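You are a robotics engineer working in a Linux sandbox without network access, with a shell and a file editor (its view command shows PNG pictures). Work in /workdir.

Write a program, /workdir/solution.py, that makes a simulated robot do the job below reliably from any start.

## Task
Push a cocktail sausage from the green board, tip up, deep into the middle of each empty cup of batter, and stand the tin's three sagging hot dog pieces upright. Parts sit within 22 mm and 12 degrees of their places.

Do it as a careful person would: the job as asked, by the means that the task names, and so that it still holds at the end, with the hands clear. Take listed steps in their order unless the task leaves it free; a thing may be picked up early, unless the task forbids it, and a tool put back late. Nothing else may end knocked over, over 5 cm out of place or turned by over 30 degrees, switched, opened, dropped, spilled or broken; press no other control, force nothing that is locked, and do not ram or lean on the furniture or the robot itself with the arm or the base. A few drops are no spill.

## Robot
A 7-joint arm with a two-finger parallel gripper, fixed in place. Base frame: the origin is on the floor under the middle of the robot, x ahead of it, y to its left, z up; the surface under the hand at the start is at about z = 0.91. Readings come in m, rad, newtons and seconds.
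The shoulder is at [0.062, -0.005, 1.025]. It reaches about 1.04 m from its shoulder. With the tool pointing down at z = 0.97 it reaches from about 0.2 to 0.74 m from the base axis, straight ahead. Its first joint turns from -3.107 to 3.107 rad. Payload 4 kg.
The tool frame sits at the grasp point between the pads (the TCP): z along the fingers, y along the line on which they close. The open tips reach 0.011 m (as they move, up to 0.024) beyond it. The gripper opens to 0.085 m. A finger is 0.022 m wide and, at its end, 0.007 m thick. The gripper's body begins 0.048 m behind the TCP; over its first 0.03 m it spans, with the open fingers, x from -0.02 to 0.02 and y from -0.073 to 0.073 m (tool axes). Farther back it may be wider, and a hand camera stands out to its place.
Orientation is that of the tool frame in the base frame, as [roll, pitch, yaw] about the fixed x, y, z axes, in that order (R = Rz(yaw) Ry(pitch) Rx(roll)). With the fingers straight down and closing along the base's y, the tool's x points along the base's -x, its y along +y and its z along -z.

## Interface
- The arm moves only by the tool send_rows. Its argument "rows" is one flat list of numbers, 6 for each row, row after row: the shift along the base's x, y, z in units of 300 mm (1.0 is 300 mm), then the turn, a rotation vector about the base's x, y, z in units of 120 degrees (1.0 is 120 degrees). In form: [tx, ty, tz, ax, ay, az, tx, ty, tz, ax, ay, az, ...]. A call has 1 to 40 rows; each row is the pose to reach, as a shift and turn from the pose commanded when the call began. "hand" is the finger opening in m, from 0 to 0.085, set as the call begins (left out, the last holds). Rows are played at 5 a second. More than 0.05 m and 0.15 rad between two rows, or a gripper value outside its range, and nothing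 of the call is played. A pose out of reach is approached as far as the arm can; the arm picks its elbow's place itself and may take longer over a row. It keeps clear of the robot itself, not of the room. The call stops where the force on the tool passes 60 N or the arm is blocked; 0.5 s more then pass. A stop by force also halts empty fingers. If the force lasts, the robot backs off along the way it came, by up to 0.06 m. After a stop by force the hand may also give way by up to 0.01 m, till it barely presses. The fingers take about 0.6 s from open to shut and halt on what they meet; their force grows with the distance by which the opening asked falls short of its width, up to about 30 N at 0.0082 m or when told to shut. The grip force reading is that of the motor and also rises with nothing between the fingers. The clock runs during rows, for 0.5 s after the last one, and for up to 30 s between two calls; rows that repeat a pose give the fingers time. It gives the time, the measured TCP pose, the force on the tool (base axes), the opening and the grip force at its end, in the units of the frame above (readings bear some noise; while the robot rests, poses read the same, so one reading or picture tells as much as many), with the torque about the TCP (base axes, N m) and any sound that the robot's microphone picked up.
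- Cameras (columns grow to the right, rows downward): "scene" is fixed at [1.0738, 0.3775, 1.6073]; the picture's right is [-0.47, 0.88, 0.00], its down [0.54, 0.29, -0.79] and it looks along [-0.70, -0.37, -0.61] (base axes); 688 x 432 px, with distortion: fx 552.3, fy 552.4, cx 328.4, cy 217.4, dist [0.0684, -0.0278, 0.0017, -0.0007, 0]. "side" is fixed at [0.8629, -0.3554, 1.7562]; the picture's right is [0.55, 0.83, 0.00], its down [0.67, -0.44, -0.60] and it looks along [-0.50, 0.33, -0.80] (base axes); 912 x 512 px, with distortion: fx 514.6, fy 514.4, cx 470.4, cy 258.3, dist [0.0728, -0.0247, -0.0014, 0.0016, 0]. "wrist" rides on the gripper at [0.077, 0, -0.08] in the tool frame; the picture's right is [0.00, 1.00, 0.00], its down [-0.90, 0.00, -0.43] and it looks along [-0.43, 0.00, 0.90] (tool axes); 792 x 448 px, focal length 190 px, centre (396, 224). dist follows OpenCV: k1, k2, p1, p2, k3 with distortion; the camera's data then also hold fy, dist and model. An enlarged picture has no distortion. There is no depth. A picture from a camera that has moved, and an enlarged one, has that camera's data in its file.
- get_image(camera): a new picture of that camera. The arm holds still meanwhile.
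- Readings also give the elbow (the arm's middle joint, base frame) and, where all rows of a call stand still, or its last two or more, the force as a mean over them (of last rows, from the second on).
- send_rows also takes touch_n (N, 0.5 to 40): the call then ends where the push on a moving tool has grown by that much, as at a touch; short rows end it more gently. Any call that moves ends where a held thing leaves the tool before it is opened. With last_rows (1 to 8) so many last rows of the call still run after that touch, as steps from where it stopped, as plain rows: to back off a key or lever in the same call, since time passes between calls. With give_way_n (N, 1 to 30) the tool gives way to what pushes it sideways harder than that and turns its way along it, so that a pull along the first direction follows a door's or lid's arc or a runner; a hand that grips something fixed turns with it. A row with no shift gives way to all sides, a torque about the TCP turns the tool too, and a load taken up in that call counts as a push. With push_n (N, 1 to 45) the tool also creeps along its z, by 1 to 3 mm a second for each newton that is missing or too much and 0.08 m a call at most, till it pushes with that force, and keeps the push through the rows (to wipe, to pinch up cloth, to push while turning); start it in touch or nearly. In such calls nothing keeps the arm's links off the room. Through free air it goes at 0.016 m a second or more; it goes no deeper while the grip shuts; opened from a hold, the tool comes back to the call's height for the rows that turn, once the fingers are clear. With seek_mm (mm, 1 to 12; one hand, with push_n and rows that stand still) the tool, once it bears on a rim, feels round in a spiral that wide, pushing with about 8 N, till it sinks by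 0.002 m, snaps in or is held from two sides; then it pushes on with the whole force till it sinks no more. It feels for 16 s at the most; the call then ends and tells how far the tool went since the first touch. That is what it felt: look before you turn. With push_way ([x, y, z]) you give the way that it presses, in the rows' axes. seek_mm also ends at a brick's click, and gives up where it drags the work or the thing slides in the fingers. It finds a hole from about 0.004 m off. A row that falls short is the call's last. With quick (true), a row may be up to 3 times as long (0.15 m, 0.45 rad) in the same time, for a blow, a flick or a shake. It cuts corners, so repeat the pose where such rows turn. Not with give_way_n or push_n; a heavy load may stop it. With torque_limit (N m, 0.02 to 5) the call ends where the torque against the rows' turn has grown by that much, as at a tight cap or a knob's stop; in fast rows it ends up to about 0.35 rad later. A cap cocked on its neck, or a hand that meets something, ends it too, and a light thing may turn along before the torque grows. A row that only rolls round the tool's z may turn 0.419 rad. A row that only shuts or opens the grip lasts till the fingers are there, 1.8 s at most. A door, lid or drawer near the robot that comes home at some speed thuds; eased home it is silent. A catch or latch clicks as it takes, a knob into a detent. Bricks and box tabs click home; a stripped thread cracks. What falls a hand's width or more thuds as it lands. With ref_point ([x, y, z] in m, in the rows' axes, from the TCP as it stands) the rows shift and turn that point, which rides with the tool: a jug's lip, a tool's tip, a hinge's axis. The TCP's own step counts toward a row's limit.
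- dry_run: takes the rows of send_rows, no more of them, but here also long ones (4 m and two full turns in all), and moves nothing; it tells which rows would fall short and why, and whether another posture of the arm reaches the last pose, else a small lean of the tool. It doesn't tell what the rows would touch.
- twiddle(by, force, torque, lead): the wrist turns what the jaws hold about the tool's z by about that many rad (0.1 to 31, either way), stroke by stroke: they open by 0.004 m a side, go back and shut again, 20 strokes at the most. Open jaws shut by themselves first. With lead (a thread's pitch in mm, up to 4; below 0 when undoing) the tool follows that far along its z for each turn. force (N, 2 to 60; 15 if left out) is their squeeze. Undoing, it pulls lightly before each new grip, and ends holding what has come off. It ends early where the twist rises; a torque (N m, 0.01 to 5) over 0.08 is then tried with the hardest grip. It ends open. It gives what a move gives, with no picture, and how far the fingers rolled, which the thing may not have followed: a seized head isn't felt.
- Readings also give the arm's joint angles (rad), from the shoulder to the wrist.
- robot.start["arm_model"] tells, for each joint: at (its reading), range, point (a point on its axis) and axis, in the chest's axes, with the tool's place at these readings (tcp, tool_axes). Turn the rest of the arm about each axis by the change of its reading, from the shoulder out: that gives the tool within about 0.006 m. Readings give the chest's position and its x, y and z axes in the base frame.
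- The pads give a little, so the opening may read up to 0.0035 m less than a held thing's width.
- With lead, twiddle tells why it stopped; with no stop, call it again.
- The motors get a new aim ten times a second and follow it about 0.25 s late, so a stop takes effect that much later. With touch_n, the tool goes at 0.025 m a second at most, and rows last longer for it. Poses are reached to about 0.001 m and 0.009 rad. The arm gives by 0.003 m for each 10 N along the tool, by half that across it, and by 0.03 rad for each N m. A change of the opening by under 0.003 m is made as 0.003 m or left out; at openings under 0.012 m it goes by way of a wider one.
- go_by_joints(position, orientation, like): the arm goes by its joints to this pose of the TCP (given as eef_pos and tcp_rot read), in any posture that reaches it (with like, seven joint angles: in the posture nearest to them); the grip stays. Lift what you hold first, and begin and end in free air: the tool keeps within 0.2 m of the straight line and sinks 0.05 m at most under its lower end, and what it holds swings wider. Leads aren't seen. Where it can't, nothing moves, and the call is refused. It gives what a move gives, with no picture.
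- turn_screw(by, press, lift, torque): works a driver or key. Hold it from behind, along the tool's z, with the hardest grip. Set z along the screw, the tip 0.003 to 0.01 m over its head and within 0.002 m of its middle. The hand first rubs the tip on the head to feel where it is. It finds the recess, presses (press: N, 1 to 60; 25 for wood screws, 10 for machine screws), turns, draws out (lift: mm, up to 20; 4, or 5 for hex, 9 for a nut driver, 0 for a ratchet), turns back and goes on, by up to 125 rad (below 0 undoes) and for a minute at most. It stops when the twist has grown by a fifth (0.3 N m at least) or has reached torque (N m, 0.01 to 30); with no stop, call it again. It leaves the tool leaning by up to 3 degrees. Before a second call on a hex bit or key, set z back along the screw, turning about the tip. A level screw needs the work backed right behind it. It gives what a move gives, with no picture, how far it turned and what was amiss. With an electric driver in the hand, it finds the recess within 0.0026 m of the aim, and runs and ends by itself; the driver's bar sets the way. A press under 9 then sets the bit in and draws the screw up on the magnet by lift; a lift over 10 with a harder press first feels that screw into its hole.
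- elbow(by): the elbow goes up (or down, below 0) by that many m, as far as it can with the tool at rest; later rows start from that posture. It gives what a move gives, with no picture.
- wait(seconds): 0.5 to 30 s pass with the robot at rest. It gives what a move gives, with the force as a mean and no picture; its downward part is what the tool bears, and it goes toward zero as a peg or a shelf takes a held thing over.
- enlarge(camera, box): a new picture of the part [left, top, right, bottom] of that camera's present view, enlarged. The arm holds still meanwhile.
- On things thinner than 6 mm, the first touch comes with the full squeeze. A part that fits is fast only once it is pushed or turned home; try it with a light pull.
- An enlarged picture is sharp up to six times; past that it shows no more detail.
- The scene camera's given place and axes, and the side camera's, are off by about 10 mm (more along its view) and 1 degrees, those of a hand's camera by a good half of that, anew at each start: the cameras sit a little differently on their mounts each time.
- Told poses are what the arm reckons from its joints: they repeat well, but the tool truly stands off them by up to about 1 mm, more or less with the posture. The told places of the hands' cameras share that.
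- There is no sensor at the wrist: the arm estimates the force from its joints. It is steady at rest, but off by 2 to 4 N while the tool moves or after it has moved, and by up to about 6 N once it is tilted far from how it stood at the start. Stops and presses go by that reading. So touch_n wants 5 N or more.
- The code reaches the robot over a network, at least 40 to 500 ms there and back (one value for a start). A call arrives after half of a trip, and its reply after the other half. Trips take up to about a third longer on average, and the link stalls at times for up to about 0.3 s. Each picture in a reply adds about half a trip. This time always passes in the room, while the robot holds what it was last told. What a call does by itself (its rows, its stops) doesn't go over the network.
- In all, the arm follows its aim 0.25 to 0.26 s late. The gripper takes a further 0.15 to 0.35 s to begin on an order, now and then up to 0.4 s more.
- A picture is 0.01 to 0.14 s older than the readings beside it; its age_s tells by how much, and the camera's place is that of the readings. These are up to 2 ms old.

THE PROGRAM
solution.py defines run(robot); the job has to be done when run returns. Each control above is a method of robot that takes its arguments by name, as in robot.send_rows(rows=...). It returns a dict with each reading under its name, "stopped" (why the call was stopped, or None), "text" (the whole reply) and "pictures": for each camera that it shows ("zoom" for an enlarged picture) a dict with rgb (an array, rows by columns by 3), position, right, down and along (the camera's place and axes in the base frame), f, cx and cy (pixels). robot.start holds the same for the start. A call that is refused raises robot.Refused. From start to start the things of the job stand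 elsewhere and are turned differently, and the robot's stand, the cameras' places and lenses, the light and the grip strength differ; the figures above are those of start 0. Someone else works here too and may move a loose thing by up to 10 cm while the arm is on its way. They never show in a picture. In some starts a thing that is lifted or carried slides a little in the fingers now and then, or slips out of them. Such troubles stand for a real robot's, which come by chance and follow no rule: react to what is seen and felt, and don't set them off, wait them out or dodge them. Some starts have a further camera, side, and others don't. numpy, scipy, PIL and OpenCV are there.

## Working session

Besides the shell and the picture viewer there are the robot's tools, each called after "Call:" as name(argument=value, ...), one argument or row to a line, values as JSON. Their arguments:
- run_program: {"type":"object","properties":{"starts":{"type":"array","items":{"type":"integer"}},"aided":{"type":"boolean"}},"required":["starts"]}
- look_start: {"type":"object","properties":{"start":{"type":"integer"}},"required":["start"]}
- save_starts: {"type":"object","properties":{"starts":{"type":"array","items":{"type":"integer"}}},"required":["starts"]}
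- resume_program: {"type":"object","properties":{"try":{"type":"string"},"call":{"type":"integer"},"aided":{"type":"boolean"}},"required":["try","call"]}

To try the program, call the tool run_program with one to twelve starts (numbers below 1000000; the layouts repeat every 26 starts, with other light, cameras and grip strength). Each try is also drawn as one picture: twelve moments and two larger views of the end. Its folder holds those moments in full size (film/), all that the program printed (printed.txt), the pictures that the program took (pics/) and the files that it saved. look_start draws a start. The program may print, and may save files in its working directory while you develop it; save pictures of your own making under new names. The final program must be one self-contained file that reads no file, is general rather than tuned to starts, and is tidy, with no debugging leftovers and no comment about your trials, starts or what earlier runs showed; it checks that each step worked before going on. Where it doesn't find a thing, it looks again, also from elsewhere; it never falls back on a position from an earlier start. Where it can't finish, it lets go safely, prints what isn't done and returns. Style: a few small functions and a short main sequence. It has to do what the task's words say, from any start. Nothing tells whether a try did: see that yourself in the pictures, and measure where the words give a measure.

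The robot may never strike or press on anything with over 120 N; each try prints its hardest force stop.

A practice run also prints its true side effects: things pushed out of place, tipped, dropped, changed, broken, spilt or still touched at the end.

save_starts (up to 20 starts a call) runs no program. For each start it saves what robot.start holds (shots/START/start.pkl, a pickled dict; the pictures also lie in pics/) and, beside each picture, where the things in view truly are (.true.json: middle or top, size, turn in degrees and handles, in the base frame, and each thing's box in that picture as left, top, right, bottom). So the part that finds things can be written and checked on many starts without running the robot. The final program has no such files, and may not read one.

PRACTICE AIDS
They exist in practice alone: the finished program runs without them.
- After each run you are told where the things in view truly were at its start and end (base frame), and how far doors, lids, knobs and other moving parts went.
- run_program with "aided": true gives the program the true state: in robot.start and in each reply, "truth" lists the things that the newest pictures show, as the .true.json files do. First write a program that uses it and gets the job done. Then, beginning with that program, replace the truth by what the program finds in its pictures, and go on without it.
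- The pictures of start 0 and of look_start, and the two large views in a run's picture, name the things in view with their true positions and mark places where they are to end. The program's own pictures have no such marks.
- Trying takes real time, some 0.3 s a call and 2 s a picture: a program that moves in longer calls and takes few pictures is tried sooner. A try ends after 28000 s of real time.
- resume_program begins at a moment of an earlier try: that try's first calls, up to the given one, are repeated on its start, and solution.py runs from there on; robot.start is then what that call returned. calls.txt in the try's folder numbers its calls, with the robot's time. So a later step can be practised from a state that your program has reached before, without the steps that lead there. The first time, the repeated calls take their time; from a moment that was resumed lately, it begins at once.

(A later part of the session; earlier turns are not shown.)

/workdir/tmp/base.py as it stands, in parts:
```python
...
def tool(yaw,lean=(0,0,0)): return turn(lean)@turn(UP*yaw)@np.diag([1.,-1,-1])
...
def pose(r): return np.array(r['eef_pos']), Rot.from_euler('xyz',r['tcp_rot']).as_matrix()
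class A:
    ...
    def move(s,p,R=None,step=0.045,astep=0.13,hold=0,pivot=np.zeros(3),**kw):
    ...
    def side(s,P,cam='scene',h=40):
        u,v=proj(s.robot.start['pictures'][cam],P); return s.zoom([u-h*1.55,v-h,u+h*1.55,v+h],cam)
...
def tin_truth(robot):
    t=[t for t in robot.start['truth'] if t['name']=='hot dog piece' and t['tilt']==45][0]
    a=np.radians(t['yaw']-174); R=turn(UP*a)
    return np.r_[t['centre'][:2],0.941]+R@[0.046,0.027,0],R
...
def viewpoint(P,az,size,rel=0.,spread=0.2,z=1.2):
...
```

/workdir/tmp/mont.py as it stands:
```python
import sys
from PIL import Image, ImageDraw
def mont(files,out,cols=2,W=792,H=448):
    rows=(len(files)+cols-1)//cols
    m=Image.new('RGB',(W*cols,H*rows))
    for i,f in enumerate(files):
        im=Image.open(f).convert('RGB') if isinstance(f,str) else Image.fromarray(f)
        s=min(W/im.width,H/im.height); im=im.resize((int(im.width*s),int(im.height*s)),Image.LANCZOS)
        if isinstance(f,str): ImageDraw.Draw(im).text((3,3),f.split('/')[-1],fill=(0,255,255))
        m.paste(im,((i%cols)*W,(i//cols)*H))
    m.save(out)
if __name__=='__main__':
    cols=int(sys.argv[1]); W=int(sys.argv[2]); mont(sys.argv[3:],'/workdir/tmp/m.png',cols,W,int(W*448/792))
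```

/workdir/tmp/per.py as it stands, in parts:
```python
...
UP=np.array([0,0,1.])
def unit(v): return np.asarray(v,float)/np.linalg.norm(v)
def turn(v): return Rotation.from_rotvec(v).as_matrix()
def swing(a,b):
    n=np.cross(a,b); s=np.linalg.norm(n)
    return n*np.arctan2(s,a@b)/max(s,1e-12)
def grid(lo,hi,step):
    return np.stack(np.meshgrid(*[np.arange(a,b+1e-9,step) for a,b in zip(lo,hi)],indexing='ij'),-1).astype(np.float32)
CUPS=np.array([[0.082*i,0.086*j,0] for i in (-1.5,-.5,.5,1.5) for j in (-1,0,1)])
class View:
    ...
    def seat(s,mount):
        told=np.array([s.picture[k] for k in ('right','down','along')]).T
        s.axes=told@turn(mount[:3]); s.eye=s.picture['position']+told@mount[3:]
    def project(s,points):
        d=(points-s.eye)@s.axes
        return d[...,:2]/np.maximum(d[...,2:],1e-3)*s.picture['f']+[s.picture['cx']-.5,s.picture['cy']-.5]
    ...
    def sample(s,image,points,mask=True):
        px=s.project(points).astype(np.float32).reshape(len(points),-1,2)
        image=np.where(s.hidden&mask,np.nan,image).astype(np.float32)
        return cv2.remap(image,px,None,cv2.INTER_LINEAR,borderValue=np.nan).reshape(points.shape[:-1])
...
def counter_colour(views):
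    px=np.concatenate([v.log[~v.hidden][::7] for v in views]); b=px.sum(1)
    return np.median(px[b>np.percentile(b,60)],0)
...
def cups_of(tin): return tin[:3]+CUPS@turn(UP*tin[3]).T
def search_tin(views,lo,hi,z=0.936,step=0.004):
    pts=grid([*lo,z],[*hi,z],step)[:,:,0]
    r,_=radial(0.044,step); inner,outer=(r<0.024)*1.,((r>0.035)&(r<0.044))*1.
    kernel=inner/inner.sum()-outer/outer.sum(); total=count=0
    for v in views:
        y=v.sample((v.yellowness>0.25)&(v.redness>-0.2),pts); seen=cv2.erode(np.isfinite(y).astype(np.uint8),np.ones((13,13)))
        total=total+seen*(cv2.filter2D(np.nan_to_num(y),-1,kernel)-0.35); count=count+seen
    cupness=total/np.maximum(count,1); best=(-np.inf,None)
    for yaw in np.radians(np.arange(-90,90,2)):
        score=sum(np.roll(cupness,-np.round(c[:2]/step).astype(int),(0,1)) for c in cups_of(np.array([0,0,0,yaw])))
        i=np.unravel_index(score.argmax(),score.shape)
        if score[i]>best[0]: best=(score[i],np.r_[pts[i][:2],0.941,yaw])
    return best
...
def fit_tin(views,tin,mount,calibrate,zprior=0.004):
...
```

View /workdir/tmp/m.png

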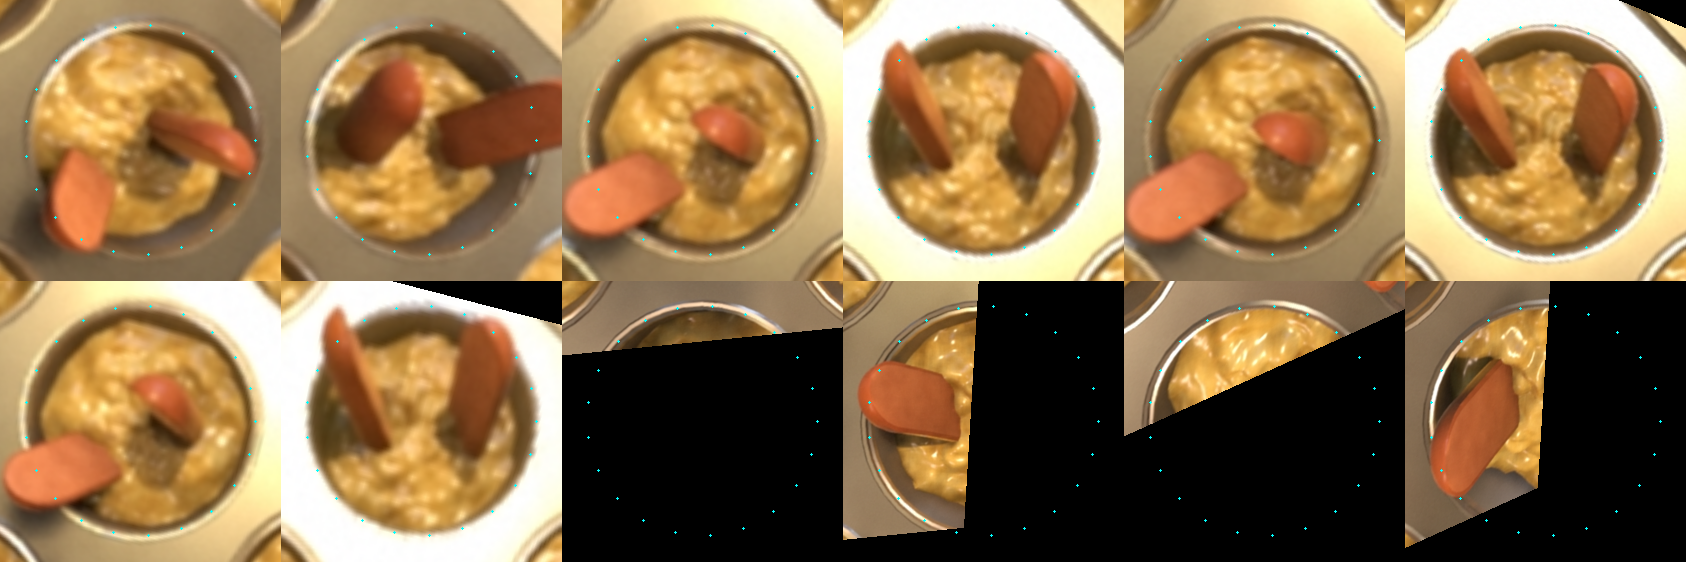

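```bash
cd /workdir; sed -i 's/0.082\*i,0.086\*j/0.0838*i,0.0866*j/; s/0.941,yaw/0.9395,yaw/' tmp/per.py; cat >> tmp/per.py <<'E'
def carve(views,points,level=0.17):
    red=seen=0
    for v in views:
        r=v.sample(v.redness,points); red=red+(r>level); seen=seen+np.isfinite(r)
    return (red>=2)&(red>=0.8*seen)
def clumps(solid,points,least):
    labels,n=ndimage.label(solid); sizes=np.bincount(labels.ravel())
    return [points[labels==k].astype(float) for k in range(1,n+1) if sizes[k]>=least]
def shape(half,length=0.046,nose=0.01,power=2.,R=0.01,cut=0.001):
    t=np.linspace(0,np.pi/2,8); prof=np.c_[R*np.sin(t)**(2/power),nose*(np.cos(t).clip(0)**(2/power)-1)]
    prof=np.r_[prof,[[R,-length]]]
    a=np.linspace(0,np.pi,13) if half else np.linspace(0,2*np.pi,24,endpoint=False)
    return np.array([[r*np.cos(b),r*np.sin(b)*(0.9 if half else 1),z] for r,z in prof for b in a])
def edge_distance(v,level):
    m=ndimage.binary_fill_holes(v.redness>level).astype(np.uint8)
    d=np.where(m,0.5-cv2.distanceTransform(m,cv2.DIST_L2,5),cv2.distanceTransform(1-m,cv2.DIST_L2,5)-0.5)
    return cv2.GaussianBlur(d,(0,0),1)
def outline(v,pts,tip,R,n=60):
    px=v.project(tip+pts@R.T); k=cv2.convexHull(px.astype(np.float32),returnPoints=False)[:,0]; k=np.r_[k,k[0]]
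    s=np.r_[0,np.cumsum(np.linalg.norm(np.diff(px[k],axis=0),axis=1))]; t=np.linspace(0,s[-1],n,endpoint=False)
    return np.array([np.interp(t,s,c) for c in pts[k].T]).T
def fit_body(views,pts,tip,R,floor=0,level=0.17,scales=(3,2,1,0.5,0.5)):
    for v in views:
        if not hasattr(v,'ed'): v.ed=edge_distance(v,level)
    for sc in scales:
        rims=[outline(v,pts,tip,R) for v in views]; rims=[r[(tip+r@R.T)[:,2]>floor] for r in rims]
        def misfit(x):
            Rx=turn(x[3:]/20)@R; out=[]
            for v,r in zip(views,rims):
                px=v.project(tip+x[:3]/1000+r@Rx.T)
                out.append(ndimage.map_coordinates(v.ed,px.T[::-1],order=1,mode='nearest')*np.linalg.norm(tip-v.eye)/v.picture['f']*1000)
            return np.concatenate(out+[0.1*x])
        f=least_squares(misfit,np.zeros(6),loss='cauchy',f_scale=sc,diff_step=None,max_nfev=15,jac=lambda x:np.array([(misfit(x+d)-misfit(x-d))/0.2 for d in np.eye(6)*0.1]).T)
        tip,R=tip+f.x[:3]/1000,turn(f.x[3:]/20)@R
    return tip,R,np.mean(np.minimum(abs(f.fun[:-6]),2))
def main_axis(c):
    m=c.mean(0); a=np.linalg.svd(c-m,full_matrices=False)[2][0]; return m,a*np.sign(a[2]+1e-9)
E
cat > tmp/t4.py <<'E'
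import sys,pickle,time,warnings; sys.path.insert(0,'tmp'); warnings.simplefilter('ignore')
from per import *
from mont import mont
np.set_printoptions(precision=1,suppress=True,linewidth=170)
ims=[]
def draw(v,pts,tip,R,im=None,floor=0):
    im=v.picture['rgb'].copy() if im is None else im
    o=tip+outline(v,pts,tip,R)@R.T
    for p in v.project(o[o[:,2]>floor]): cv2.circle(im,(int(p[0]*16),int(p[1]*16)),18,(0,255,255),-1,cv2.LINE_AA,4)
    return im
def load(s,zp=0.0005):
    L=pickle.load(open(f'runs/007_start{s}/log.pkl','rb'))
    S=[View(c) for c in L if c['tag']=='survey']; w=counter_colour(S)
    for v in S: v.white=w
    sc,tin=search_tin(S,(-0.3,-0.6),(1.0,0.95))
    T=[View(c,white=w) for c in L if c['tag']=='tin']
    tin,m,res,n,q=fit_tin(T,tin,np.zeros(6),True,zp)
    print(s,'tin',(tin[:3]*1000),'%.2f'%np.degrees(tin[3]),np.degrees(m[:3]).round(2).tolist(),m[3:]*1000,'%.2f'%res)
    for v in S: v.seat(m)
    truth={tuple(t['centre']):t for c in L for t in c['truth'] or []}
    return L,S,w,tin,m,list(truth.values())
if __name__=='__main__':
  for s in (4,5,12,7):
    L,S,w,tin,m,truth=load(s)
    tr=np.array([t['centre'] for t in truth if t['name']=='cocktail sausage'])
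    t0=time.time(); P=grid([-0.3,-0.6,0.914],[1.0,0.95,0.975],0.004); cl=clumps(carve(S,P,0.25),P,10)
    print('  ',[(len(c),int(np.linalg.norm(tr-c.mean(0),axis=1).min()*1000)) for c in cl],'%.1f'%(time.time()-t0))
    for k in range(3):
        V=[View(c,m,w) for c in L if c['tag']==f'sausage{k}']
        # target = point nearest to the central rays
        A=[np.eye(3)-np.outer(d,d) for d in [unit(v.axes@[(396-v.picture['cx'])/v.picture['f'],(224-v.picture['cy'])/v.picture['f'],1]) for v in V]]
        c0=np.linalg.solve(sum(A),sum(a@v.eye for a,v in zip(A,V))); c0=tr[np.linalg.norm(tr-c0,axis=1).argmin()]
        P=grid([*(c0[:2]-0.04),0.912],[*(c0[:2]+0.04),0.985],0.002); cl=clumps(carve(V,P),P,300)
        c=min(cl,key=lambda c:np.linalg.norm(c.mean(0)-c0)); mid,a=main_axis(c); pts=shape(False); t0=time.time()
        fs=sorted([fit_body(V,pts,mid+0.023*d,turn(swing(UP,d))) for d in (a,-a)],key=lambda f:f[2]); tip,R,e=fs[0]
        print('   saus',len(c),(tip-0.023*R[:,2]-c0)*1000,'tilt %.1f'%np.degrees(np.arccos(R[2,2])),'e %.2f %.2f'%(e,fs[1][2]),'%.1fs'%(time.time()-t0))
        if k==0: ims+=[draw(v,pts,tip,R)[60:390,230:560] for v in V]
  mont(ims,'tmp/m.png',6,330,330)
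E
python3 tmp/t4.py
```

```text
4 tin [248.5 528.4 938.2] 44.66 [-0.66, 0.17, -0.48] [-5.5 -1.   2.6] 0.36
   [(241, 412), (138, 416), (75, 351), (70, 355), (64, 293), (19, 283), (9258, 158), (150, 4), (122, 4), (110, 4), (133, 4), (145, 4), (139, 4), (111, 3), (122, 4), (122, 4)] 0.7
   saus 1565 [ 0.8 -2.3 -2.5] tilt 1.5 e 0.66 0.82 0.2s
   saus 1227 [ 0.4 -1.7 -2.1] tilt 4.1 e 0.98 1.05 0.2s
   saus 1501 [-0.1 -2.6 -9. ] tilt 179.4 e 0.87 0.90 0.2s
5 tin [178.  529.3 939.2] 44.45 [0.6, 0.09, 0.32] [  5.    1.2 -11.3] 0.33
   [(190, 279), (249, 303), (173, 294), (79, 333), (154, 248), (62, 211), (235, 6), (9580, 175), (257, 4), (152, 3), (216, 6), (83, 4), (102, 4), (82, 4), (164, 6), (143, 5), (41, 453)] 0.6
   saus 1867 [ 0.4 -1.6 -1.3] tilt 90.5 e 0.85 0.99 0.2s
   saus 1171 [ 0.3 -1.1 -2.2] tilt 2.9 e 1.24 1.34 0.2s
   saus 1621 [-0.2 -1.9 -1. ] tilt 1.8 e 1.13 1.19 0.2s
12 tin [248.1 530.1 939.1] 44.78 [-0.35, -0.28, 0.38] [ 3.2 -3.3  3. ] 0.32
   [(288, 417), (191, 415), (88, 369), (39, 356), (38, 293), (57, 275), (18, 279), (9809, 139), (123, 1), (152, 2), (171, 1), (153, 1), (131, 1), (157, 1), (135, 2), (155, 2), (191, 0)] 0.6
   saus 1764 [ 0.3 -0.8 -3. ] tilt 90.2 e 0.59 0.81 0.2s
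   saus 1079 [ 1.3  0.6 -2.2] tilt 5.1 e 1.12 1.22 0.2s
   saus 1143 [ 0.9  1.1 -0.2] tilt 6.3 e 1.09 1.13 0.2s
7 tin [176.7 530.4 939.3] 45.22 [-0.52, -0.1, 0.54] [1.8 0.9 3.3] 0.32
   [(243, 455), (192, 452), (184, 407), (171, 337), (67, 313), (20, 308), (9882, 147), (161, 3), (138, 2), (155, 2), (160, 3), (132, 1), (142, 2), (173, 2), (155, 3), (161, 2), (40, 431)] 0.6
   saus 1577 [-0.2 -0.  -2.3] tilt 0.8 e 0.70 0.74 0.2s
   saus 1228 [-0.4 -0.2 -1.9] tilt 5.0 e 1.01 1.08 0.2s
   saus 1516 [-0.8  0.9 -8.1] tilt 179.0 e 0.79 0.86 0.2s
```

View /workdir/tmp/m.png

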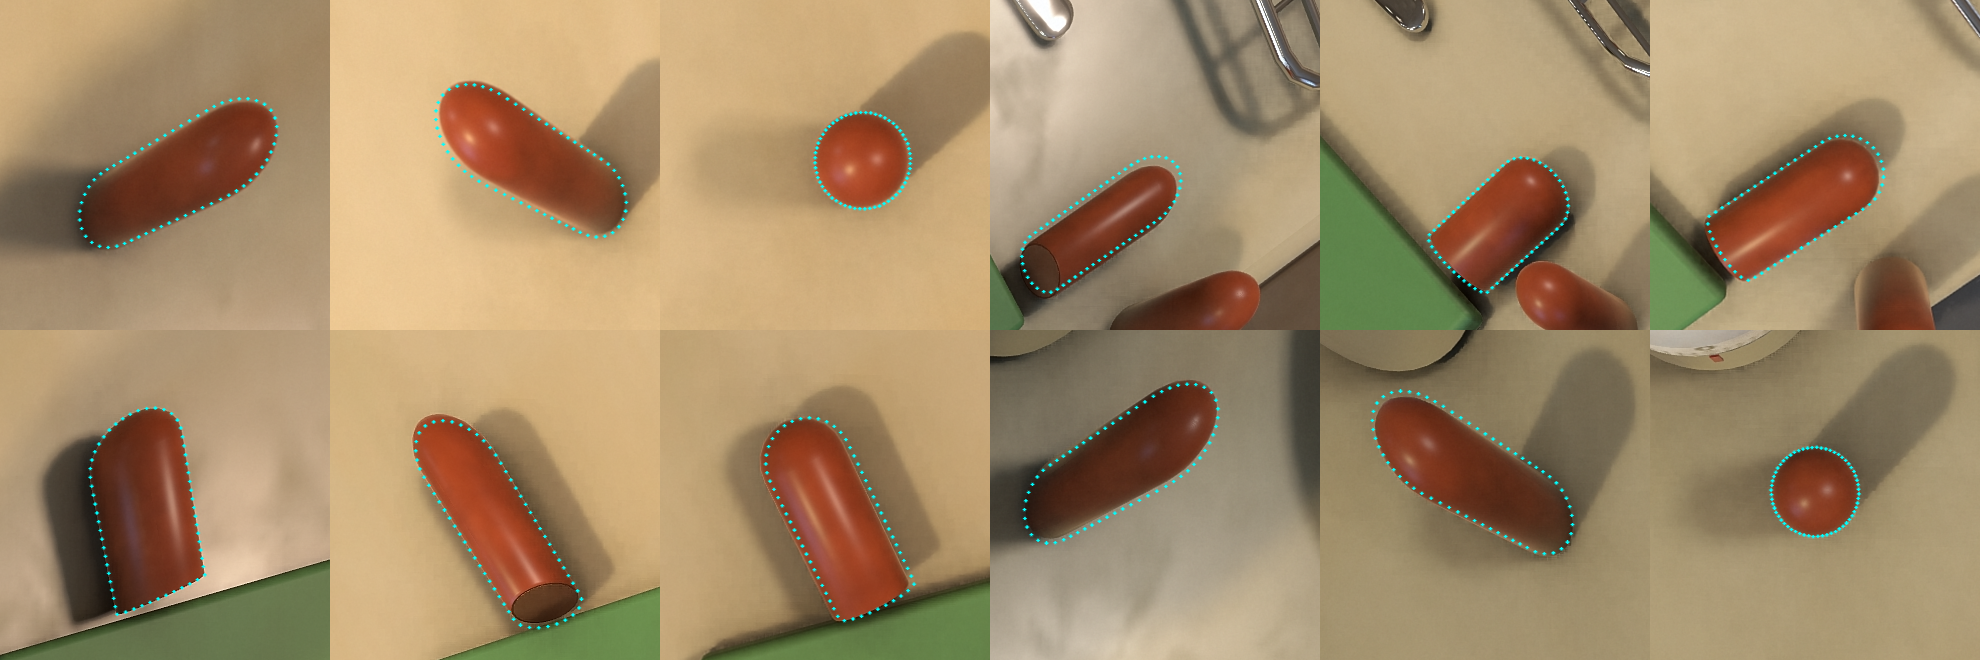

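```bash
cd /workdir; cat > tmp/t5.py <<'E'
import sys,pickle,time,warnings; sys.path.insert(0,'tmp'); warnings.simplefilter('ignore')
from t4 import *
CAM=np.array([0.077,0,-0.08])
for s in (4,5,12,7):
    L,S,w,tin,m,truth=load(s)
    d=np.array([c['tcp'][1].T@(c['position']-c['tcp'][0]) for c in L])*1000
    print('  told cam',d.mean(0),d.std(0), np.abs(d-d.mean(0)).max(0))
    # true mount from the truth boxes of upright sausages
    pts=shape(False); obs=[]
    for c in L:
        for t in c['truth'] or []:
            if t['name']=='cocktail sausage' and t['tilt']==0 and 'box' in t:
                b=t['box']
                if min(b)>1 and b[2]<790 and b[3]<446: obs.append((View(c),np.array(t['centre']),np.array(b)))
    cyl=np.array([[.01*np.cos(a),.01*np.sin(a),z] for a in np.arange(0,6.28,.2) for z in (-.023,.023)])
    for name,P in (('mesh',pts+[0,0,.023]),('cyl',cyl)):
        def f(x):
            out=[]
            for v,c,b in obs:
                v.seat(x); q=v.project(c+P)+.5; e=np.r_[q.min(0),q.max(0)]-b; out.append((e[:2]+e[2:])/2*np.linalg.norm(c-v.eye)/v.picture['f']*1000)
            return np.concatenate(out)
        r=least_squares(f,m,loss='soft_l1',x_scale=.01); print('  ',name,len(obs),np.degrees(r.x[:3]).round(2).tolist(),r.x[3:]*1000,'%.2f'%np.median(abs(r.fun)))
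    # SIFT bundle
    T=[View(c,m,w) for c in L if c['tag']=='tin' or c['tag'].startswith('piece')]
    sift=cv2.SIFT_create(1500); F=[sift.detectAndCompute(cv2.cvtColor(v.picture['rgb'],cv2.COLOR_RGB2GRAY),(~v.hidden).astype(np.uint8)) for v in T]
    def rays(v,px): 
        d=np.c_[(px+.5-[v.picture['cx'],v.picture['cy']])/v.picture['f'],np.ones(len(px))]@v.axes.T; return d/np.linalg.norm(d,axis=1,keepdims=True)
    M=[]
    for i in range(len(T)):
        for j in range(i):
            ms=[a for a,b in cv2.BFMatcher().knnMatch(F[i][1],F[j][1],k=2) if a.distance<0.75*b.distance]
            if len(ms)<5 or np.linalg.norm(T[i].eye-T[j].eye)<0.05: continue
            A=np.array([F[i][0][a.queryIdx].pt for a in ms]);B=np.array([F[j][0][a.trainIdx].pt for a in ms])
            ra,rb=rays(T[i],A),rays(T[j],B); pa=T[i].eye+ra*((.932-T[i].eye[2])/ra[:,2:]); pb=T[j].eye+rb*((.932-T[j].eye[2])/rb[:,2:])
            ok=np.linalg.norm(pa-pb,axis=1)<0.012
            if ok.sum()>4: M.append((i,j,A[ok],B[ok]))
    def g(x,z=False):
        for v in T: v.seat(x)
        out=[];zs=[]
        for i,j,A,B in M:
            ra,rb=rays(T[i],A),rays(T[j],B); n=np.cross(ra,rb); nn=np.linalg.norm(n,axis=1,keepdims=True); out.append((n/nn)@(T[i].eye-T[j].eye)*1000)
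            zs.append(T[i].eye[2]+ra[:,2]*np.sum(np.cross(T[j].eye-T[i].eye,rb)*n,1)/nn[:,0]**2)
        return np.concatenate(zs if z else out)
    r=least_squares(g,m,loss='soft_l1',f_scale=.3,x_scale=.01); print('   sift',len(M),len(r.fun),np.degrees(r.x[:3]).round(2).tolist(),r.x[3:]*1000,'%.2f <- %.2f'%(np.median(abs(r.fun)),np.median(abs(g(m)))),np.percentile(g(r.x,True),[10,50,90])*1000)
E
python3 tmp/t5.py
```

```text
4 tin [248.5 528.4 938.2] 44.66 [-0.66, 0.17, -0.48] [-5.5 -1.   2.6] 0.36
  told cam [ 76.8   0.3 -79.6] [0.5 0.4 0.5] [1.4 1.  1. ]Traceback (most recent call last):
  File "/workdir/tmp/t5.py", line 22, in <module>
    r=least_squares(f,m,loss='soft_l1',x_scale=.01); print('  ',name,len(obs),np.degrees(r.x[:3]).round(2).tolist(),r.x[3:]*1000,'%.2f'%np.median(abs(r.fun)))
    return func(*args, **kwargs)
    vector_fun = VectorFunction(
        fun_wrapped,
    ...<6 lines>...
        workers=workers
    )
    self._update_fun()
    ~~~~~~~~~~~~~~~~^^
    self.f = self.fun_wrapped(xp_copy(self.x))
             ~~~~~~~~~~~~~~~~^^^^^^^^^^^^^^^^^
    return np.atleast_1d(self.fun(x))
                         ~~~~~~~~^^^
    return self.f(x, *self.args, **self.kwargs)
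           ~~~~~~^^^^^^^^^^^^^^^^^^^^^^^^^^^^^^
  File "/workdir/tmp/t5.py", line 21, in f
    return np.concatenate(out)
           ~~~~~~~~~~~~~~^^^^^
ValueError: need at least one array to concatenate
```

```bash
cd /workdir; python3 - <<'E'
import pickle
L=pickle.load(open('runs/007_start4/log.pkl','rb'))
print(L[0]['truth'][0]); print(L[-1]['truth'][:2])
E
python3 - <<'E'
import re
s=open('/workdir/tmp/t5.py').read()
a=s.index('    # true mount'); b=s.index('    # SIFT')
open('/workdir/tmp/t5.py','w').write(s[:a]+s[b:])
E
python3 tmp/t5.py
```

```text
{'name': 'cocktail sausage', 'centre': [0.589, 0.056, 0.933], 'size': [0.02, 0.02, 0.046], 'yaw': 52.0, 'tilt': 0, 'foot_top_z': [0.91, 0.956]}
[{'name': 'cocktail sausage', 'centre': [0.589, 0.056, 0.933], 'size': [0.02, 0.02, 0.046], 'yaw': 52.0, 'tilt': 0, 'foot_top_z': [0.91, 0.956]}, {'name': 'cocktail sausage', 'centre': [0.552, 0.234, 0.942], 'size': [0.02, 0.02, 0.046], 'yaw': 156.0, 'tilt': 0, 'foot_top_z': [0.919, 0.965]}]
4 tin [248.5 528.4 938.2] 44.66 [-0.66, 0.17, -0.48] [-5.5 -1.   2.6] 0.36
  told cam [ 76.8   0.3 -79.6] [0.5 0.4 0.5] [1.4 1.  1. ]
   sift 41 606 [-0.32, 0.3, -0.64] [-6.3  0.4  2.2] 0.30 <- 0.48 [929.9 934.1 938.4]
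5 tin [178.  529.3 939.2] 44.45 [0.6, 0.09, 0.32] [  5.    1.2 -11.3] 0.33
  told cam [ 76.7  -0.  -79.8] [0.3 0.3 0.3] [0.9 0.8 1. ]
   sift 28 460 [0.72, 0.53, -0.14] [ 3.3  0.9 -9.9] 0.37 <- 0.86 [928.9 933.5 938.8]
12 tin [248.1 530.1 939.1] 44.78 [-0.35, -0.28, 0.38] [ 3.2 -3.3  3. ] 0.32
  told cam [ 77.1   0.1 -79.7] [0.2 0.3 0.3] [0.5 0.8 0.7]
   sift 27 253 [-0.45, 0.14, 0.2] [ 1.1 -4.   3.4] 0.28 <- 0.70 [928.2 934.1 938.3]
7 tin [176.7 530.4 939.3] 45.22 [-0.52, -0.1, 0.54] [1.8 0.9 3.3] 0.32
  told cam [ 76.7  -0.3 -79.7] [0.4 0.3 0.4] [1.  1.1 1.4]
   sift 29 345 [-0.02, -0.07, 0.78] [0.9 3.3 3.3] 0.27 <- 0.51 [930.7 935.6 939.9]
```

```bash
cd /workdir
python3 - <<'E'
s=open('/workdir/tmp/per.py').read()
a=s.index('def fit_body'); b=s.index('def main_axis')
s=s[:a]+'''def fit_body(views,pts,tip,R,floor=0,level=0.17,scales=(3,1.5,0.7,0.4)):
    for v in views:
        if not hasattr(v,'ed'): v.ed=edge_distance(v,level)
    slack=np.zeros(2*len(views))
    for sc in scales:
        rims=[outline(v,pts,tip,R) for v in views]; rims=[r[(tip+r@R.T)[:,2]>floor] for r in rims]
        def misfit(x):
            Rx=turn(x[3:6]/20)@R; out=[]
            for v,r,d in zip(views,rims,x[6:].reshape(-1,2)):
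                k=v.picture['f']/np.linalg.norm(tip-v.eye)/1000
                px=v.project(tip+x[:3]/1000+r@Rx.T)+d*k
                out.append(ndimage.map_coordinates(v.ed,px.T[::-1],order=1,mode='nearest')/k)
            return np.concatenate(out)
        x=np.r_[np.zeros(6),slack]; prior=np.r_[np.full(6,0.02),np.full(len(slack),1.0*sc)]
        for _ in range(4):
            e=misfit(x); J=np.array([(misfit(x+d)-e)/0.1 for d in np.eye(len(x))*0.1]).T; w=1/(1+(e/sc)**2)
            x-=np.linalg.solve(J.T@(w[:,None]*J)+np.diag(prior+0.3),J.T@(w*e)+prior*x)
        tip,R,slack=tip+x[:3]/1000,turn(x[3:6]/20)@R,x[6:]
    fit_body.slack=slack
    return tip,R,np.mean(np.minimum(abs(misfit(np.r_[np.zeros(6),slack])),2))
'''+s[b:]
open('/workdir/tmp/per.py','w').write(s)
E
cat > tmp/t6.py <<'E'
import sys,pickle,time,warnings; sys.path.insert(0,'tmp'); warnings.simplefilter('ignore')
from t4 import *
ims=[]; cases=[]; pcs=[]
for s in (4,5,12,7):
    L,S,w,tin,m,truth=load(s)
    tr=np.array([t['centre'] for t in truth if t['name']=='cocktail sausage'])
    for k in range(3):
        V=[View(c,m,w) for c in L if c['tag']==f'sausage{k}']
        A=[np.eye(3)-np.outer(d,d) for d in [unit(v.axes@[(396-v.picture['cx'])/v.picture['f'],(224-v.picture['cy'])/v.picture['f'],1]) for v in V]]
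        c0=np.linalg.solve(sum(A),sum(a@v.eye for a,v in zip(A,V))); c0=tr[np.linalg.norm(tr-c0,axis=1).argmin()]
        P=grid([*(c0[:2]-0.04),0.912],[*(c0[:2]+0.04),0.985],0.002); cl=clumps(carve(V,P),P,300)
        c=min(cl,key=lambda c:np.linalg.norm(c.mean(0)-c0)); mid,a=main_axis(c); pts=shape(False); t0=time.time()
        fs=sorted([fit_body(V,pts,mid+0.023*d,turn(swing(UP,d))) for d in (a,-a)],key=lambda f:f[2]); tip,R,e=fs[0]
        print('   saus',len(c),(tip-0.023*R[:,2]-c0)*1000,'tilt %.1f'%np.degrees(np.arccos(R[2,2])),'e %.2f %.2f'%(e,fs[1][2]),'%.1fs'%(time.time()-t0))
        cases.append((V,tip,R))
    RT=turn(UP*tin[3])
    for k,i in enumerate((2,5,4)):
        V=[View(c,m,w) for c in L if c['tag']==f'piece{k}']; C=cups_of(tin)[i]
        P=grid([*(C[:2]-0.05),0.942],[*(C[:2]+0.05),0.99],0.0015); cl=clumps(carve(V,P),P,200)
        for c in cl:
            mid,a=main_axis(c); top=mid+a*((c-mid)@a).max(); pts=shape(True,0.05)
            fs=sorted([fit_body(V,pts,top,turn(swing(UP,a))@turn(UP*r),0.938) for r in np.arange(4)*np.pi/2],key=lambda f:f[2]); tip,R,e=fs[0]
            Rt=RT.T@R
            print('   piece',k,len(c),'tip',RT.T@(tip-C)*1000,'tilt %.1f dir %.0f xyaw %.0f ydir %.0f'%(np.degrees(np.arccos(R[2,2])),*[np.degrees(np.arctan2(Rt[1,j],Rt[0,j])) for j in (2,0,1)]),'pca %.0f'%np.degrees(np.arccos(a@R[:,2])),[round(float(f[2]),2) for f in fs])
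            pcs.append((V,tip,R))
            if s==4 and k==1: ims+=[draw(v,pts,tip,R,floor=.938)[40:420,206:586] for v in V]
mont(ims,'tmp/m.png',5,380,380)
for kw in (dict(),dict(nose=.012),dict(nose=.014),dict(nose=.008),dict(R=.0095),dict(R=.0097,nose=.012),dict(length=.045),dict(nose=.012,power=2.3),dict(nose=.014,power=2.3)):
    print(kw,'%.3f'%np.mean([fit_body(V,shape(False,**kw),t,R,scales=(1,.4))[2] for V,t,R in cases]),'%.3f'%np.mean([fit_body(V,shape(True,**kw),t,R,.938,scales=(1,.4))[2] for V,t,R in pcs[:12]]))
E
python3 tmp/t6.py
```

```text
4 tin [248.5 528.4 938.2] 44.66 [-0.66, 0.17, -0.48] [-5.5 -1.   2.6] 0.36
   saus 1565 [ 1.3 -2.  -3.8] tilt 1.1 e 0.43 0.56 0.1s
   saus 1227 [-0.3 -3.2 -2.8] tilt 6.7 e 0.84 0.99 0.1s
   saus 1501 [ 0.  -2.3 -3.4] tilt 0.4 e 0.67 0.78 0.1s
   piece 0 1064 tip [-23.4 -11.1  18.8] tilt 34.0 dir -162 xyaw -154 ydir -66 pca 24 [0.24, 0.7, 0.71, 1.11]
   piece 0 1308 tip [ 8.4 10.3 28.1] tilt 5.0 dir 105 xyaw -5 ydir 85 pca 4 [0.36, 0.38, 0.63, 0.63]
   piece 0 657 tip [55.4 -7.7 28.8] tilt 27.2 dir -174 xyaw 142 ydir -122 pca 14 [0.29, 0.82, 0.94, 1.29]
   piece 1 1511 tip [-28.7  -7.4  29. ] tilt 28.2 dir -174 xyaw 140 ydir -123 pca 11 [0.29, 0.72, 0.79, 0.8]
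   piece 1 2083 tip [ 3.6 13.8 35.9] tilt 11.3 dir 141 xyaw -16 ydir 74 pca 2 [0.33, 0.66, 0.85, 1.04]
   piece 2 1867 tip [ 4.8  2.3 31.5] tilt 5.6 dir -115 xyaw 6 ydir 97 pca 5 [0.49, 0.82, 0.96, 1.09]
   piece 2 1693 tip [ -6.9 -40.5  22.4] tilt 43.2 dir -101 xyaw 172 ydir -95 pca 7 [0.39, 0.61, 0.61, 0.86]
5 tin [178.  529.3 939.2] 44.45 [0.6, 0.09, 0.32] [  5.    1.2 -11.3] 0.33
   saus 1867 [-0.6 -1.2 -2.8] tilt 90.9 e 0.22 0.57 0.1s
   saus 1171 [-0.3 -1.7 -3.1] tilt 5.5 e 0.84 0.97 0.1s
   saus 1621 [-0.2 -0.7 -3.1] tilt 1.7 e 0.59 0.67 0.1s
   piece 0 969 tip [-24.8 -11.7  18.5] tilt 33.8 dir -164 xyaw -150 ydir -64 pca 7 [0.19, 0.21, 0.75, 0.75]
   piece 0 1252 tip [ 8.6  9.  26.4] tilt 5.9 dir 30 xyaw -1 ydir 89 pca 4 [0.36, 0.36, 0.77, 1.24]
   piece 0 498 tip [54.1 -8.6 27.9] tilt 27.0 dir -175 xyaw 143 ydir -121 pca 11 [0.29, 0.29, 0.77, 1.06]
   piece 1 2331 tip [-29.6  -7.3  28.9] tilt 27.8 dir -173 xyaw 141 ydir -122 pca 5 [0.26, 0.47, 0.65, 0.69]
   piece 1 3145 tip [ 2.2 13.7 35.7] tilt 11.1 dir 141 xyaw -17 ydir 72 pca 20 [0.38, 0.39, 0.64, 0.85]
   piece 2 1860 tip [ 4.6  2.8 31.1] tilt 5.9 dir -112 xyaw 7 ydir 98 pca 4 [0.32, 0.67, 0.98, 1.02]
   piece 2 1834 tip [ -7.  -40.3  21.5] tilt 43.5 dir -100 xyaw 174 ydir -93 pca 9 [0.33, 0.48, 0.84, 0.98]
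12 tin [248.1 530.1 939.1] 44.78 [-0.35, -0.28, 0.38] [ 3.2 -3.3  3. ] 0.32
   saus 1764 [ 0.2 -0.1 -2.5] tilt 90.4 e 0.11 0.61 0.1s
   saus 1079 [-0.2 -1.  -2.9] tilt 8.1 e 0.90 1.10 0.1s
   saus 1143 [ 0.3  2.3 -1.9] tilt 7.5 e 0.91 1.05 0.1s
   piece 0 1218 tip [ 7.9 10.  26.3] tilt 3.9 dir 115 xyaw -5 ydir 85 pca 9 [0.36, 0.46, 0.76, 0.99]
   piece 0 916 tip [-24.  -11.1  17.5] tilt 34.1 dir -163 xyaw -148 ydir -63 pca 10 [0.16, 0.17, 0.69, 0.69]
   piece 0 474 tip [55.  -7.8 27.2] tilt 26.7 dir -175 xyaw 143 ydir -121 pca 12 [0.27, 0.27, 0.8, 1.26]
   piece 0 200 tip [56.5 -4.  39.2] tilt 24.3 dir 163 xyaw 81 ydir 173 pca 67 [1.27, 1.65, 1.66, 1.75]
   piece 1 1779 tip [-29.1  -6.9  28.3] tilt 27.6 dir -173 xyaw 142 ydir -122 pca 10 [0.29, 0.62, 0.82, 0.85]
   piece 1 2158 tip [ 2.8 14.3 35.5] tilt 11.1 dir 140 xyaw -18 ydir 71 pca 1 [0.35, 0.41, 0.68, 0.79]
   piece 2 1879 tip [ 4.4  3.  31.1] tilt 6.2 dir -117 xyaw 7 ydir 97 pca 4 [0.43, 0.79, 0.85, 1.04]
   piece 2 1680 tip [ -7.3 -39.7  21.3] tilt 43.5 dir -102 xyaw 172 ydir -95 pca 8 [0.38, 0.59, 0.59, 0.76]
7 tin [176.7 530.4 939.3] 45.22 [-0.52, -0.1, 0.54] [1.8 0.9 3.3] 0.32
   saus 1577 [ 0.2  0.2 -3.4] tilt 1.0 e 0.47 0.64 0.1s
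   saus 1228 [-1.2 -0.6 -2.5] tilt 7.2 e 0.91 1.07 0.1s
   saus 1516 [-0.3  1.  -2.8] tilt 0.8 e 0.56 0.72 0.1s
   piece 0 1150 tip [10.4 11.3 26.4] tilt 4.3 dir 27 xyaw -2 ydir 88 pca 5 [0.34, 0.36, 0.79, 1.0]
   piece 0 814 tip [-22.8  -9.3  18.5] tilt 33.1 dir -165 xyaw -150 ydir -64 pca 6 [0.22, 0.23, 0.72, 0.75]
   piece 0 306 tip [56.3  8.8 61.6] tilt 26.1 dir 133 xyaw -116 ydir -22 pca 23 [1.54, 1.6, 1.61, 1.65]
   piece 0 650 tip [56.3 -6.  27.8] tilt 27.0 dir -174 xyaw 144 ydir -120 pca 11 [0.33, 0.33, 0.84, 1.16]
   piece 1 1789 tip [-27.8  -7.   28.5] tilt 27.7 dir -174 xyaw 142 ydir -121 pca 9 [0.27, 0.63, 0.64, 0.84]
   piece 1 2313 tip [ 4.4 14.3 35.2] tilt 10.8 dir 139 xyaw -17 ydir 72 pca 1 [0.33, 0.34, 0.67, 0.68]
   piece 2 1931 tip [ 4.6  2.9 30.8] tilt 5.9 dir -120 xyaw 7 ydir 98 pca 3 [0.41, 0.73, 0.83, 1.01]
   piece 2 1698 tip [ -6.9 -39.9  21.3] tilt 43.7 dir -101 xyaw 173 ydir -94 pca 7 [0.38, 0.58, 0.59, 0.97]
{} 0.615 0.322
{'nose': 0.012} 0.606 0.287
{'nose': 0.014} 0.629 0.283
{'nose': 0.008} 0.674 0.375
{'R': 0.0095} 0.614 0.320
{'R': 0.0097, 'nose': 0.012} 0.589 0.280
{'length': 0.045} 0.613 0.322
{'nose': 0.012, 'power': 2.3} 0.614 0.309
{'nose': 0.014, 'power': 2.3} 0.618 0.290
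```

View /workdir/tmp/m.png

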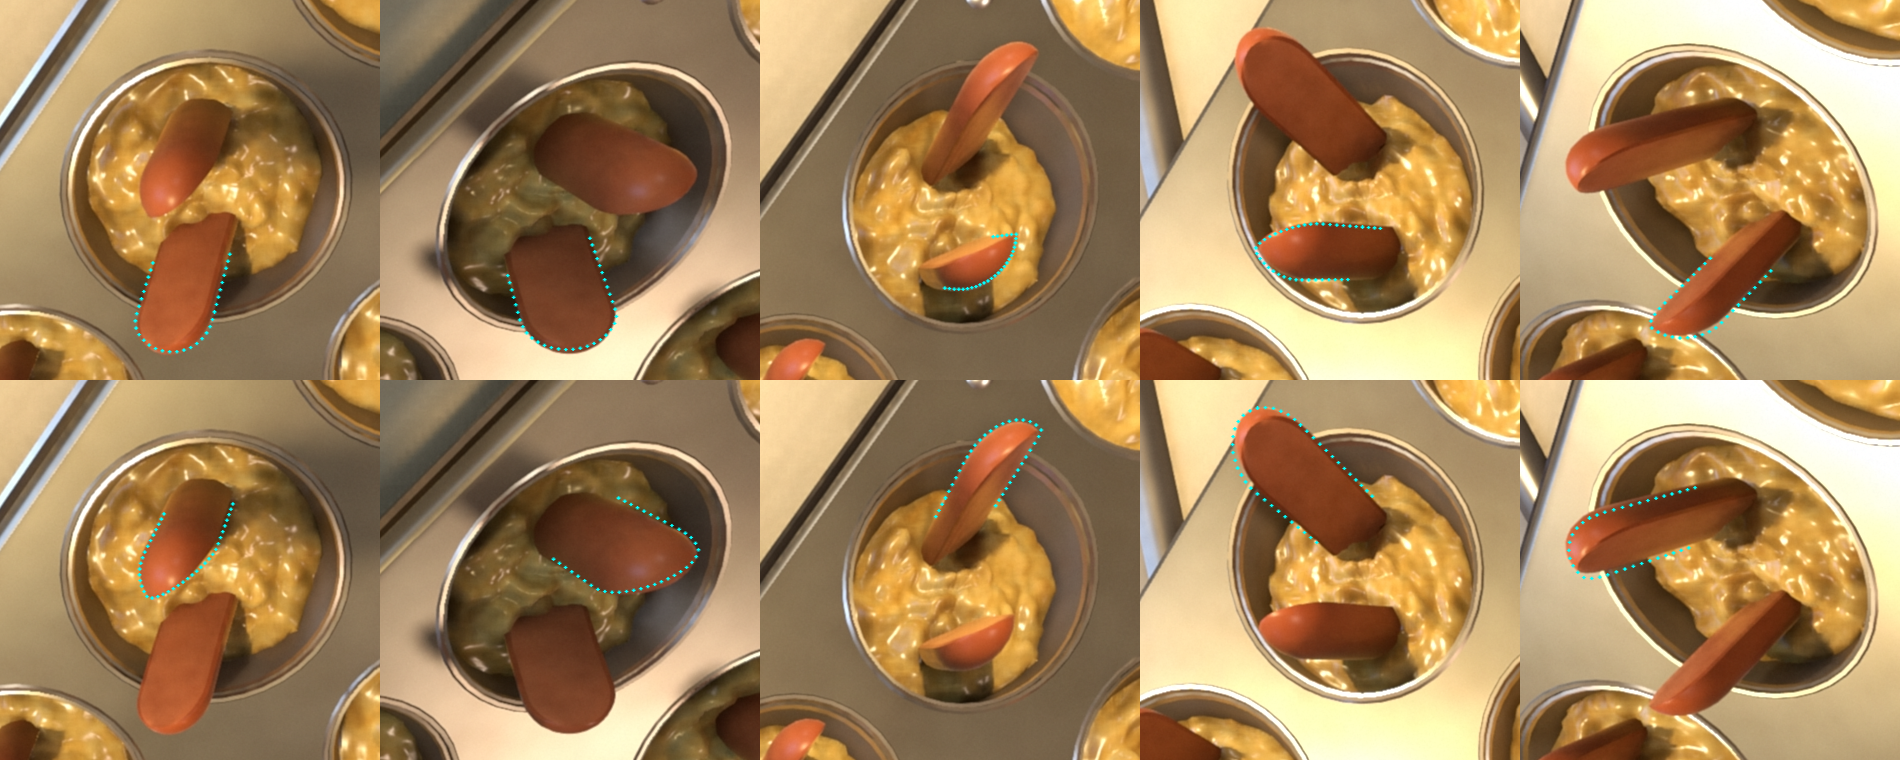

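```bash
cd /workdir
cat >> tmp/base.py <<'E'
def joints(p,R):
    d=p-0.3095*R[:,2]-[0.06,0,1.025]; a,b=0.4208,0.3143
    q1=np.arctan2(d[1],d[0]); q4=np.arccos(np.clip((d@d-a*a-b*b)/(2*a*b),-1,1))
    q2=np.arctan2(np.hypot(d[0],d[1]),d[2])-np.arctan2(b*np.sin(q4),a+b*np.cos(q4))
    M=(turn(UP*q1)@turn([0,q2+q4,0])).T@R*[-1,-1,1]
    return np.array([q1,q2,0,q4,-np.arctan2(M[1,2],M[0,2]),np.arccos(M[2,2]),-np.arctan2(M[2,1],-M[2,0])])
def jump(a,p,R):
    q=joints(p,R); t=a.r['time']
    a.r=a.robot.go_by_joints(position=list(p),orientation=list(Rot.from_matrix(R).as_euler('xyz')),like=list(q)); a.p,a.R=np.array(p),R
    p1,R1=pose(a.r); t1=a.r['time']; st=a.r['stopped']; a.r=a.robot.wait(seconds=0.5); p2,R2=pose(a.r)
    print('jump %.1fs'%(t1-t),np.round((p1-p)*1000,1),np.round((p2-p)*1000,1),'%.2f'%np.degrees(Rot.from_matrix(R2@R.T).magnitude()),np.round(q,2),np.round(a.r['joint angles']-q,2),st)
E
cat tmp/base.py > solution.py; cat >> solution.py <<'E'
def run(robot):
    a=A(robot); T,RT=tin_truth(robot)
    c=robot.start['pictures']['scene']; P=np.array([0.62,0.2,1.2]); z=unit(P-c['position'])
    for name,yaw in (('face',0),('flank',np.pi/2)):
        R=tool(np.arctan2(-z[1],-z[0]),np.cross(UP,unit([z[0],z[1],0]))*0.6)@turn(UP*yaw)
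        jump(a,P,R)
        for w in ((0.015,0.03,0.045) if yaw==0 else (0.03,)):
            a.move(P,hand=w,hold=3); a.side(P-0.05*R[:,2],h=95)
    for az in (0,1.3,2.5,-2.5,-1.3): jump(a,*viewpoint(T,az,0.05))
    p=np.array([0.5,-0.1,1.1]); 
    for h in (0,1,2,3):
        p[1]+=0.15*(-1)**h; a.move(p,tool(0),hold=h); p1=pose(a.r)[0]; r=robot.wait(seconds=0.5); print('   hold',h,np.round((pose(r)[0]-p1)*1000,1))
    pickle.dump(a.log,open('log.pkl','wb'))
E
```

```text
(no output)
```

Call:
run_program(
  starts=[0],
  aided=true,
)

```text
start 0: the program ran to its end; ended at 63 s after 30 calls; force stops 0; side effects: none; picture: runs/008_start0/film.png
truly, at the start (base frame, m): cocktail sausage middle [0.337, -0.26, 0.933], turned 117.0 degrees; cocktail sausage middle [0.592, -0.119, 0.942], turned 134.0 degrees; cocktail sausage middle [0.519, -0.164, 0.942], turned -10.0 degrees; cocktail sausage middle [0.709, -0.19, 0.933], turned 136.0 degrees; cocktail sausage middle [0.6, -0.163, 0.942], turned 108.0 degrees; cocktail sausage middle [0.688, 0.108, 0.933], turned -56.0 degrees; cocktail sausage middle [0.66, -0.075, 0.933], turned -116.0 degrees; cocktail sausage middle [0.334, -0.057, 0.933], turned 31.0 degrees; cocktail sausage middle [0.647, 0.069, 0.933], turned 88.0 degrees; hot dog piece middle [0.365, 0.376, 0.94], turned -152.0 degrees; hot dog piece middle [0.441, 0.377, 0.944], turned 142.0 degrees; hot dog piece middle [0.454, 0.273, 0.942], turned 174.0 degrees; hot dog piece middle [0.422, 0.064, 0.92], turned -164.0 degrees; hot dog piece middle [0.464, 0.309, 0.943], turned 8.0 degrees; hot dog piece middle [0.445, 0.055, 0.921], turned 16.0 degrees; hot dog piece middle [0.458, 0.053, 0.921], turned 17.0 degrees
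truly, at the end (base frame, m): cocktail sausage middle [0.337, -0.26, 0.933], turned 117.0 degrees; cocktail sausage middle [0.592, -0.119, 0.942], turned 134.0 degrees; cocktail sausage middle [0.519, -0.164, 0.942], turned -10.0 degrees; cocktail sausage middle [0.709, -0.19, 0.933], turned 136.0 degrees; cocktail sausage middle [0.6, -0.163, 0.942], turned 108.0 degrees; cocktail sausage middle [0.688, 0.108, 0.933], turned -56.0 degrees; cocktail sausage middle [0.66, -0.075, 0.933], turned -116.0 degrees; cocktail sausage middle [0.334, -0.057, 0.933], turned 31.0 degrees; cocktail sausage middle [0.647, 0.069, 0.933], turned 88.0 degrees; hot dog piece middle [0.365, 0.376, 0.94], turned -152.0 degrees; hot dog piece middle [0.441, 0.377, 0.944], turned 142.0 degrees; hot dog piece middle [0.454, 0.273, 0.942], turned 174.0 degrees; prep board middle [0.496, -0.174, 0.914], turned 0.0 degrees; hot dog piece middle [0.476, -0.005, 0.921], turned -164.0 degrees; hot dog piece middle [0.487, 0.001, 0.921], turned -163.0 degrees; hot dog piece middle [0.462, -0.004, 0.921], turned -164.0 degrees
jump 8.1s [-0.4  0.2  0.2] [-0.4  0.1  0.4] 0.21 [ 0.33  0.26  0.    1.24 -0.03  1.05  0.05] [ 0.02 -0.    0.02 -0.   -0.01  0.01  0.01] None
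t 11.5 [0.6196 0.2001 1.2003] err [-0.4  0.1  0.3] 0.2 F [-0.8, -1.1, -0.1] w 0.0151 0.1 q [ 0.3  0.3  0.   1.2 -0.   1.1  0.1] 
t 13.6 [0.6196 0.2001 1.2003] err [-0.4  0.1  0.3] 0.2 F [-0.9, -1.2, 0.1] w 0.03 0.1 q [ 0.3  0.3  0.   1.2 -0.   1.1  0.1] 
t 15.7 [0.6196 0.2001 1.2003] err [-0.4  0.1  0.3] 0.2 F [-0.7, -1.1, 0.1] w 0.0451 0.0 q [ 0.3  0.3  0.   1.2 -0.   1.1  0.1] 
jump 5.5s [-0.1  0.1  0.3] [-0.1  0.1  0.2] 0.22 [ 0.33  0.26  0.    1.24 -0.03  1.05 -1.52] [ 0.01  0.    0.02 -0.   -0.01  0.01  0.01] None
t 24.2 [0.6199 0.2001 1.2002] err [-0.1  0.1  0.2] 0.2 F [0.3, 0.4, 0.0] w 0.03 0.0 q [ 0.3  0.3  0.   1.2 -0.   1.1 -1.5] 
jump 5.5s [ 0.  -0.6 -0.1] [ 0.1 -0.3 -0.3] 0.38 [ 0.6   0.63  0.    0.73 -0.    1.78  0.01] [-0.01 -0.01 -0.    0.01  0.   -0.01 -0.  ] None
jump 2.7s [ 0.8 -0.6  0.5] [ 0.7 -0.5  0.2] 0.18 [ 0.96  0.59  0.    0.81 -0.    1.74 -0.35] [-0.02  0.   -0.03 -0.    0.02  0.   -0.01] None
jump 3.8s [0.3 0.2 0.6] [0.4 0.4 0.5] 0.35 [ 1.1  -0.16  0.    1.92  0.22  1.04 -0.57] [-0.04  0.   -0.03 -0.01 -0.01  0.01  0.01] None
jump 5.0s [ 0.8 -0.2  0.2] [ 0.8 -0.2  0.2] 0.30 [ 0.08 -0.15  0.    1.91 -0.23  1.04  0.62] [ 0.02  0.    0.03 -0.01  0.    0.01  0.  ] None
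jump 3.7s [-0.1  0.7 -0.2] [-0.3  0.5  0.1] 0.28 [ 0.24  0.6   0.    0.79 -0.    1.75  0.37] [ 0.01 -0.    0.03  0.01 -0.01 -0.    0.01] None
t 52.4 [0.4994 0.0501 1.0998] err [-0.6  0.1 -0.2] 0.2 F [0.2, 0.3, 0.3] w 0.03 0.0 q [ 0.2  0.3  0.2  1.3 -0.   1.5 -0.1] 
   hold 0 [ 0.3  0.4 -0.2]
t 55.2 [ 0.4999 -0.1006  1.1004] err [-0.1 -0.6  0.4] 0.1 F [0.0, 0.2, -0.4] w 0.03 0.1 q [-0.1  0.3  0.2  1.3 -0.1  1.5  0.3] 
   hold 1 [-0.1  0.6  0. ]
t 58.2 [0.4999 0.0504 1.0998] err [-0.1  0.4 -0.2] 0.1 F [0.3, 0.7, -0.2] w 0.03 0.1 q [ 0.2  0.3  0.1  1.3 -0.   1.5 -0.1] 
   hold 2 [0. 0. 0.]
t 61.5 [ 0.5003 -0.0998  1.1   ] err [0.3 0.2 0. ] 0.0 F [0.0, 0.3, -0.1] w 0.03 0.0 q [-0.1  0.3  0.2  1.3 -0.1  1.5  0.3] 
   hold 3 [-0.1  0.   0. ]
```

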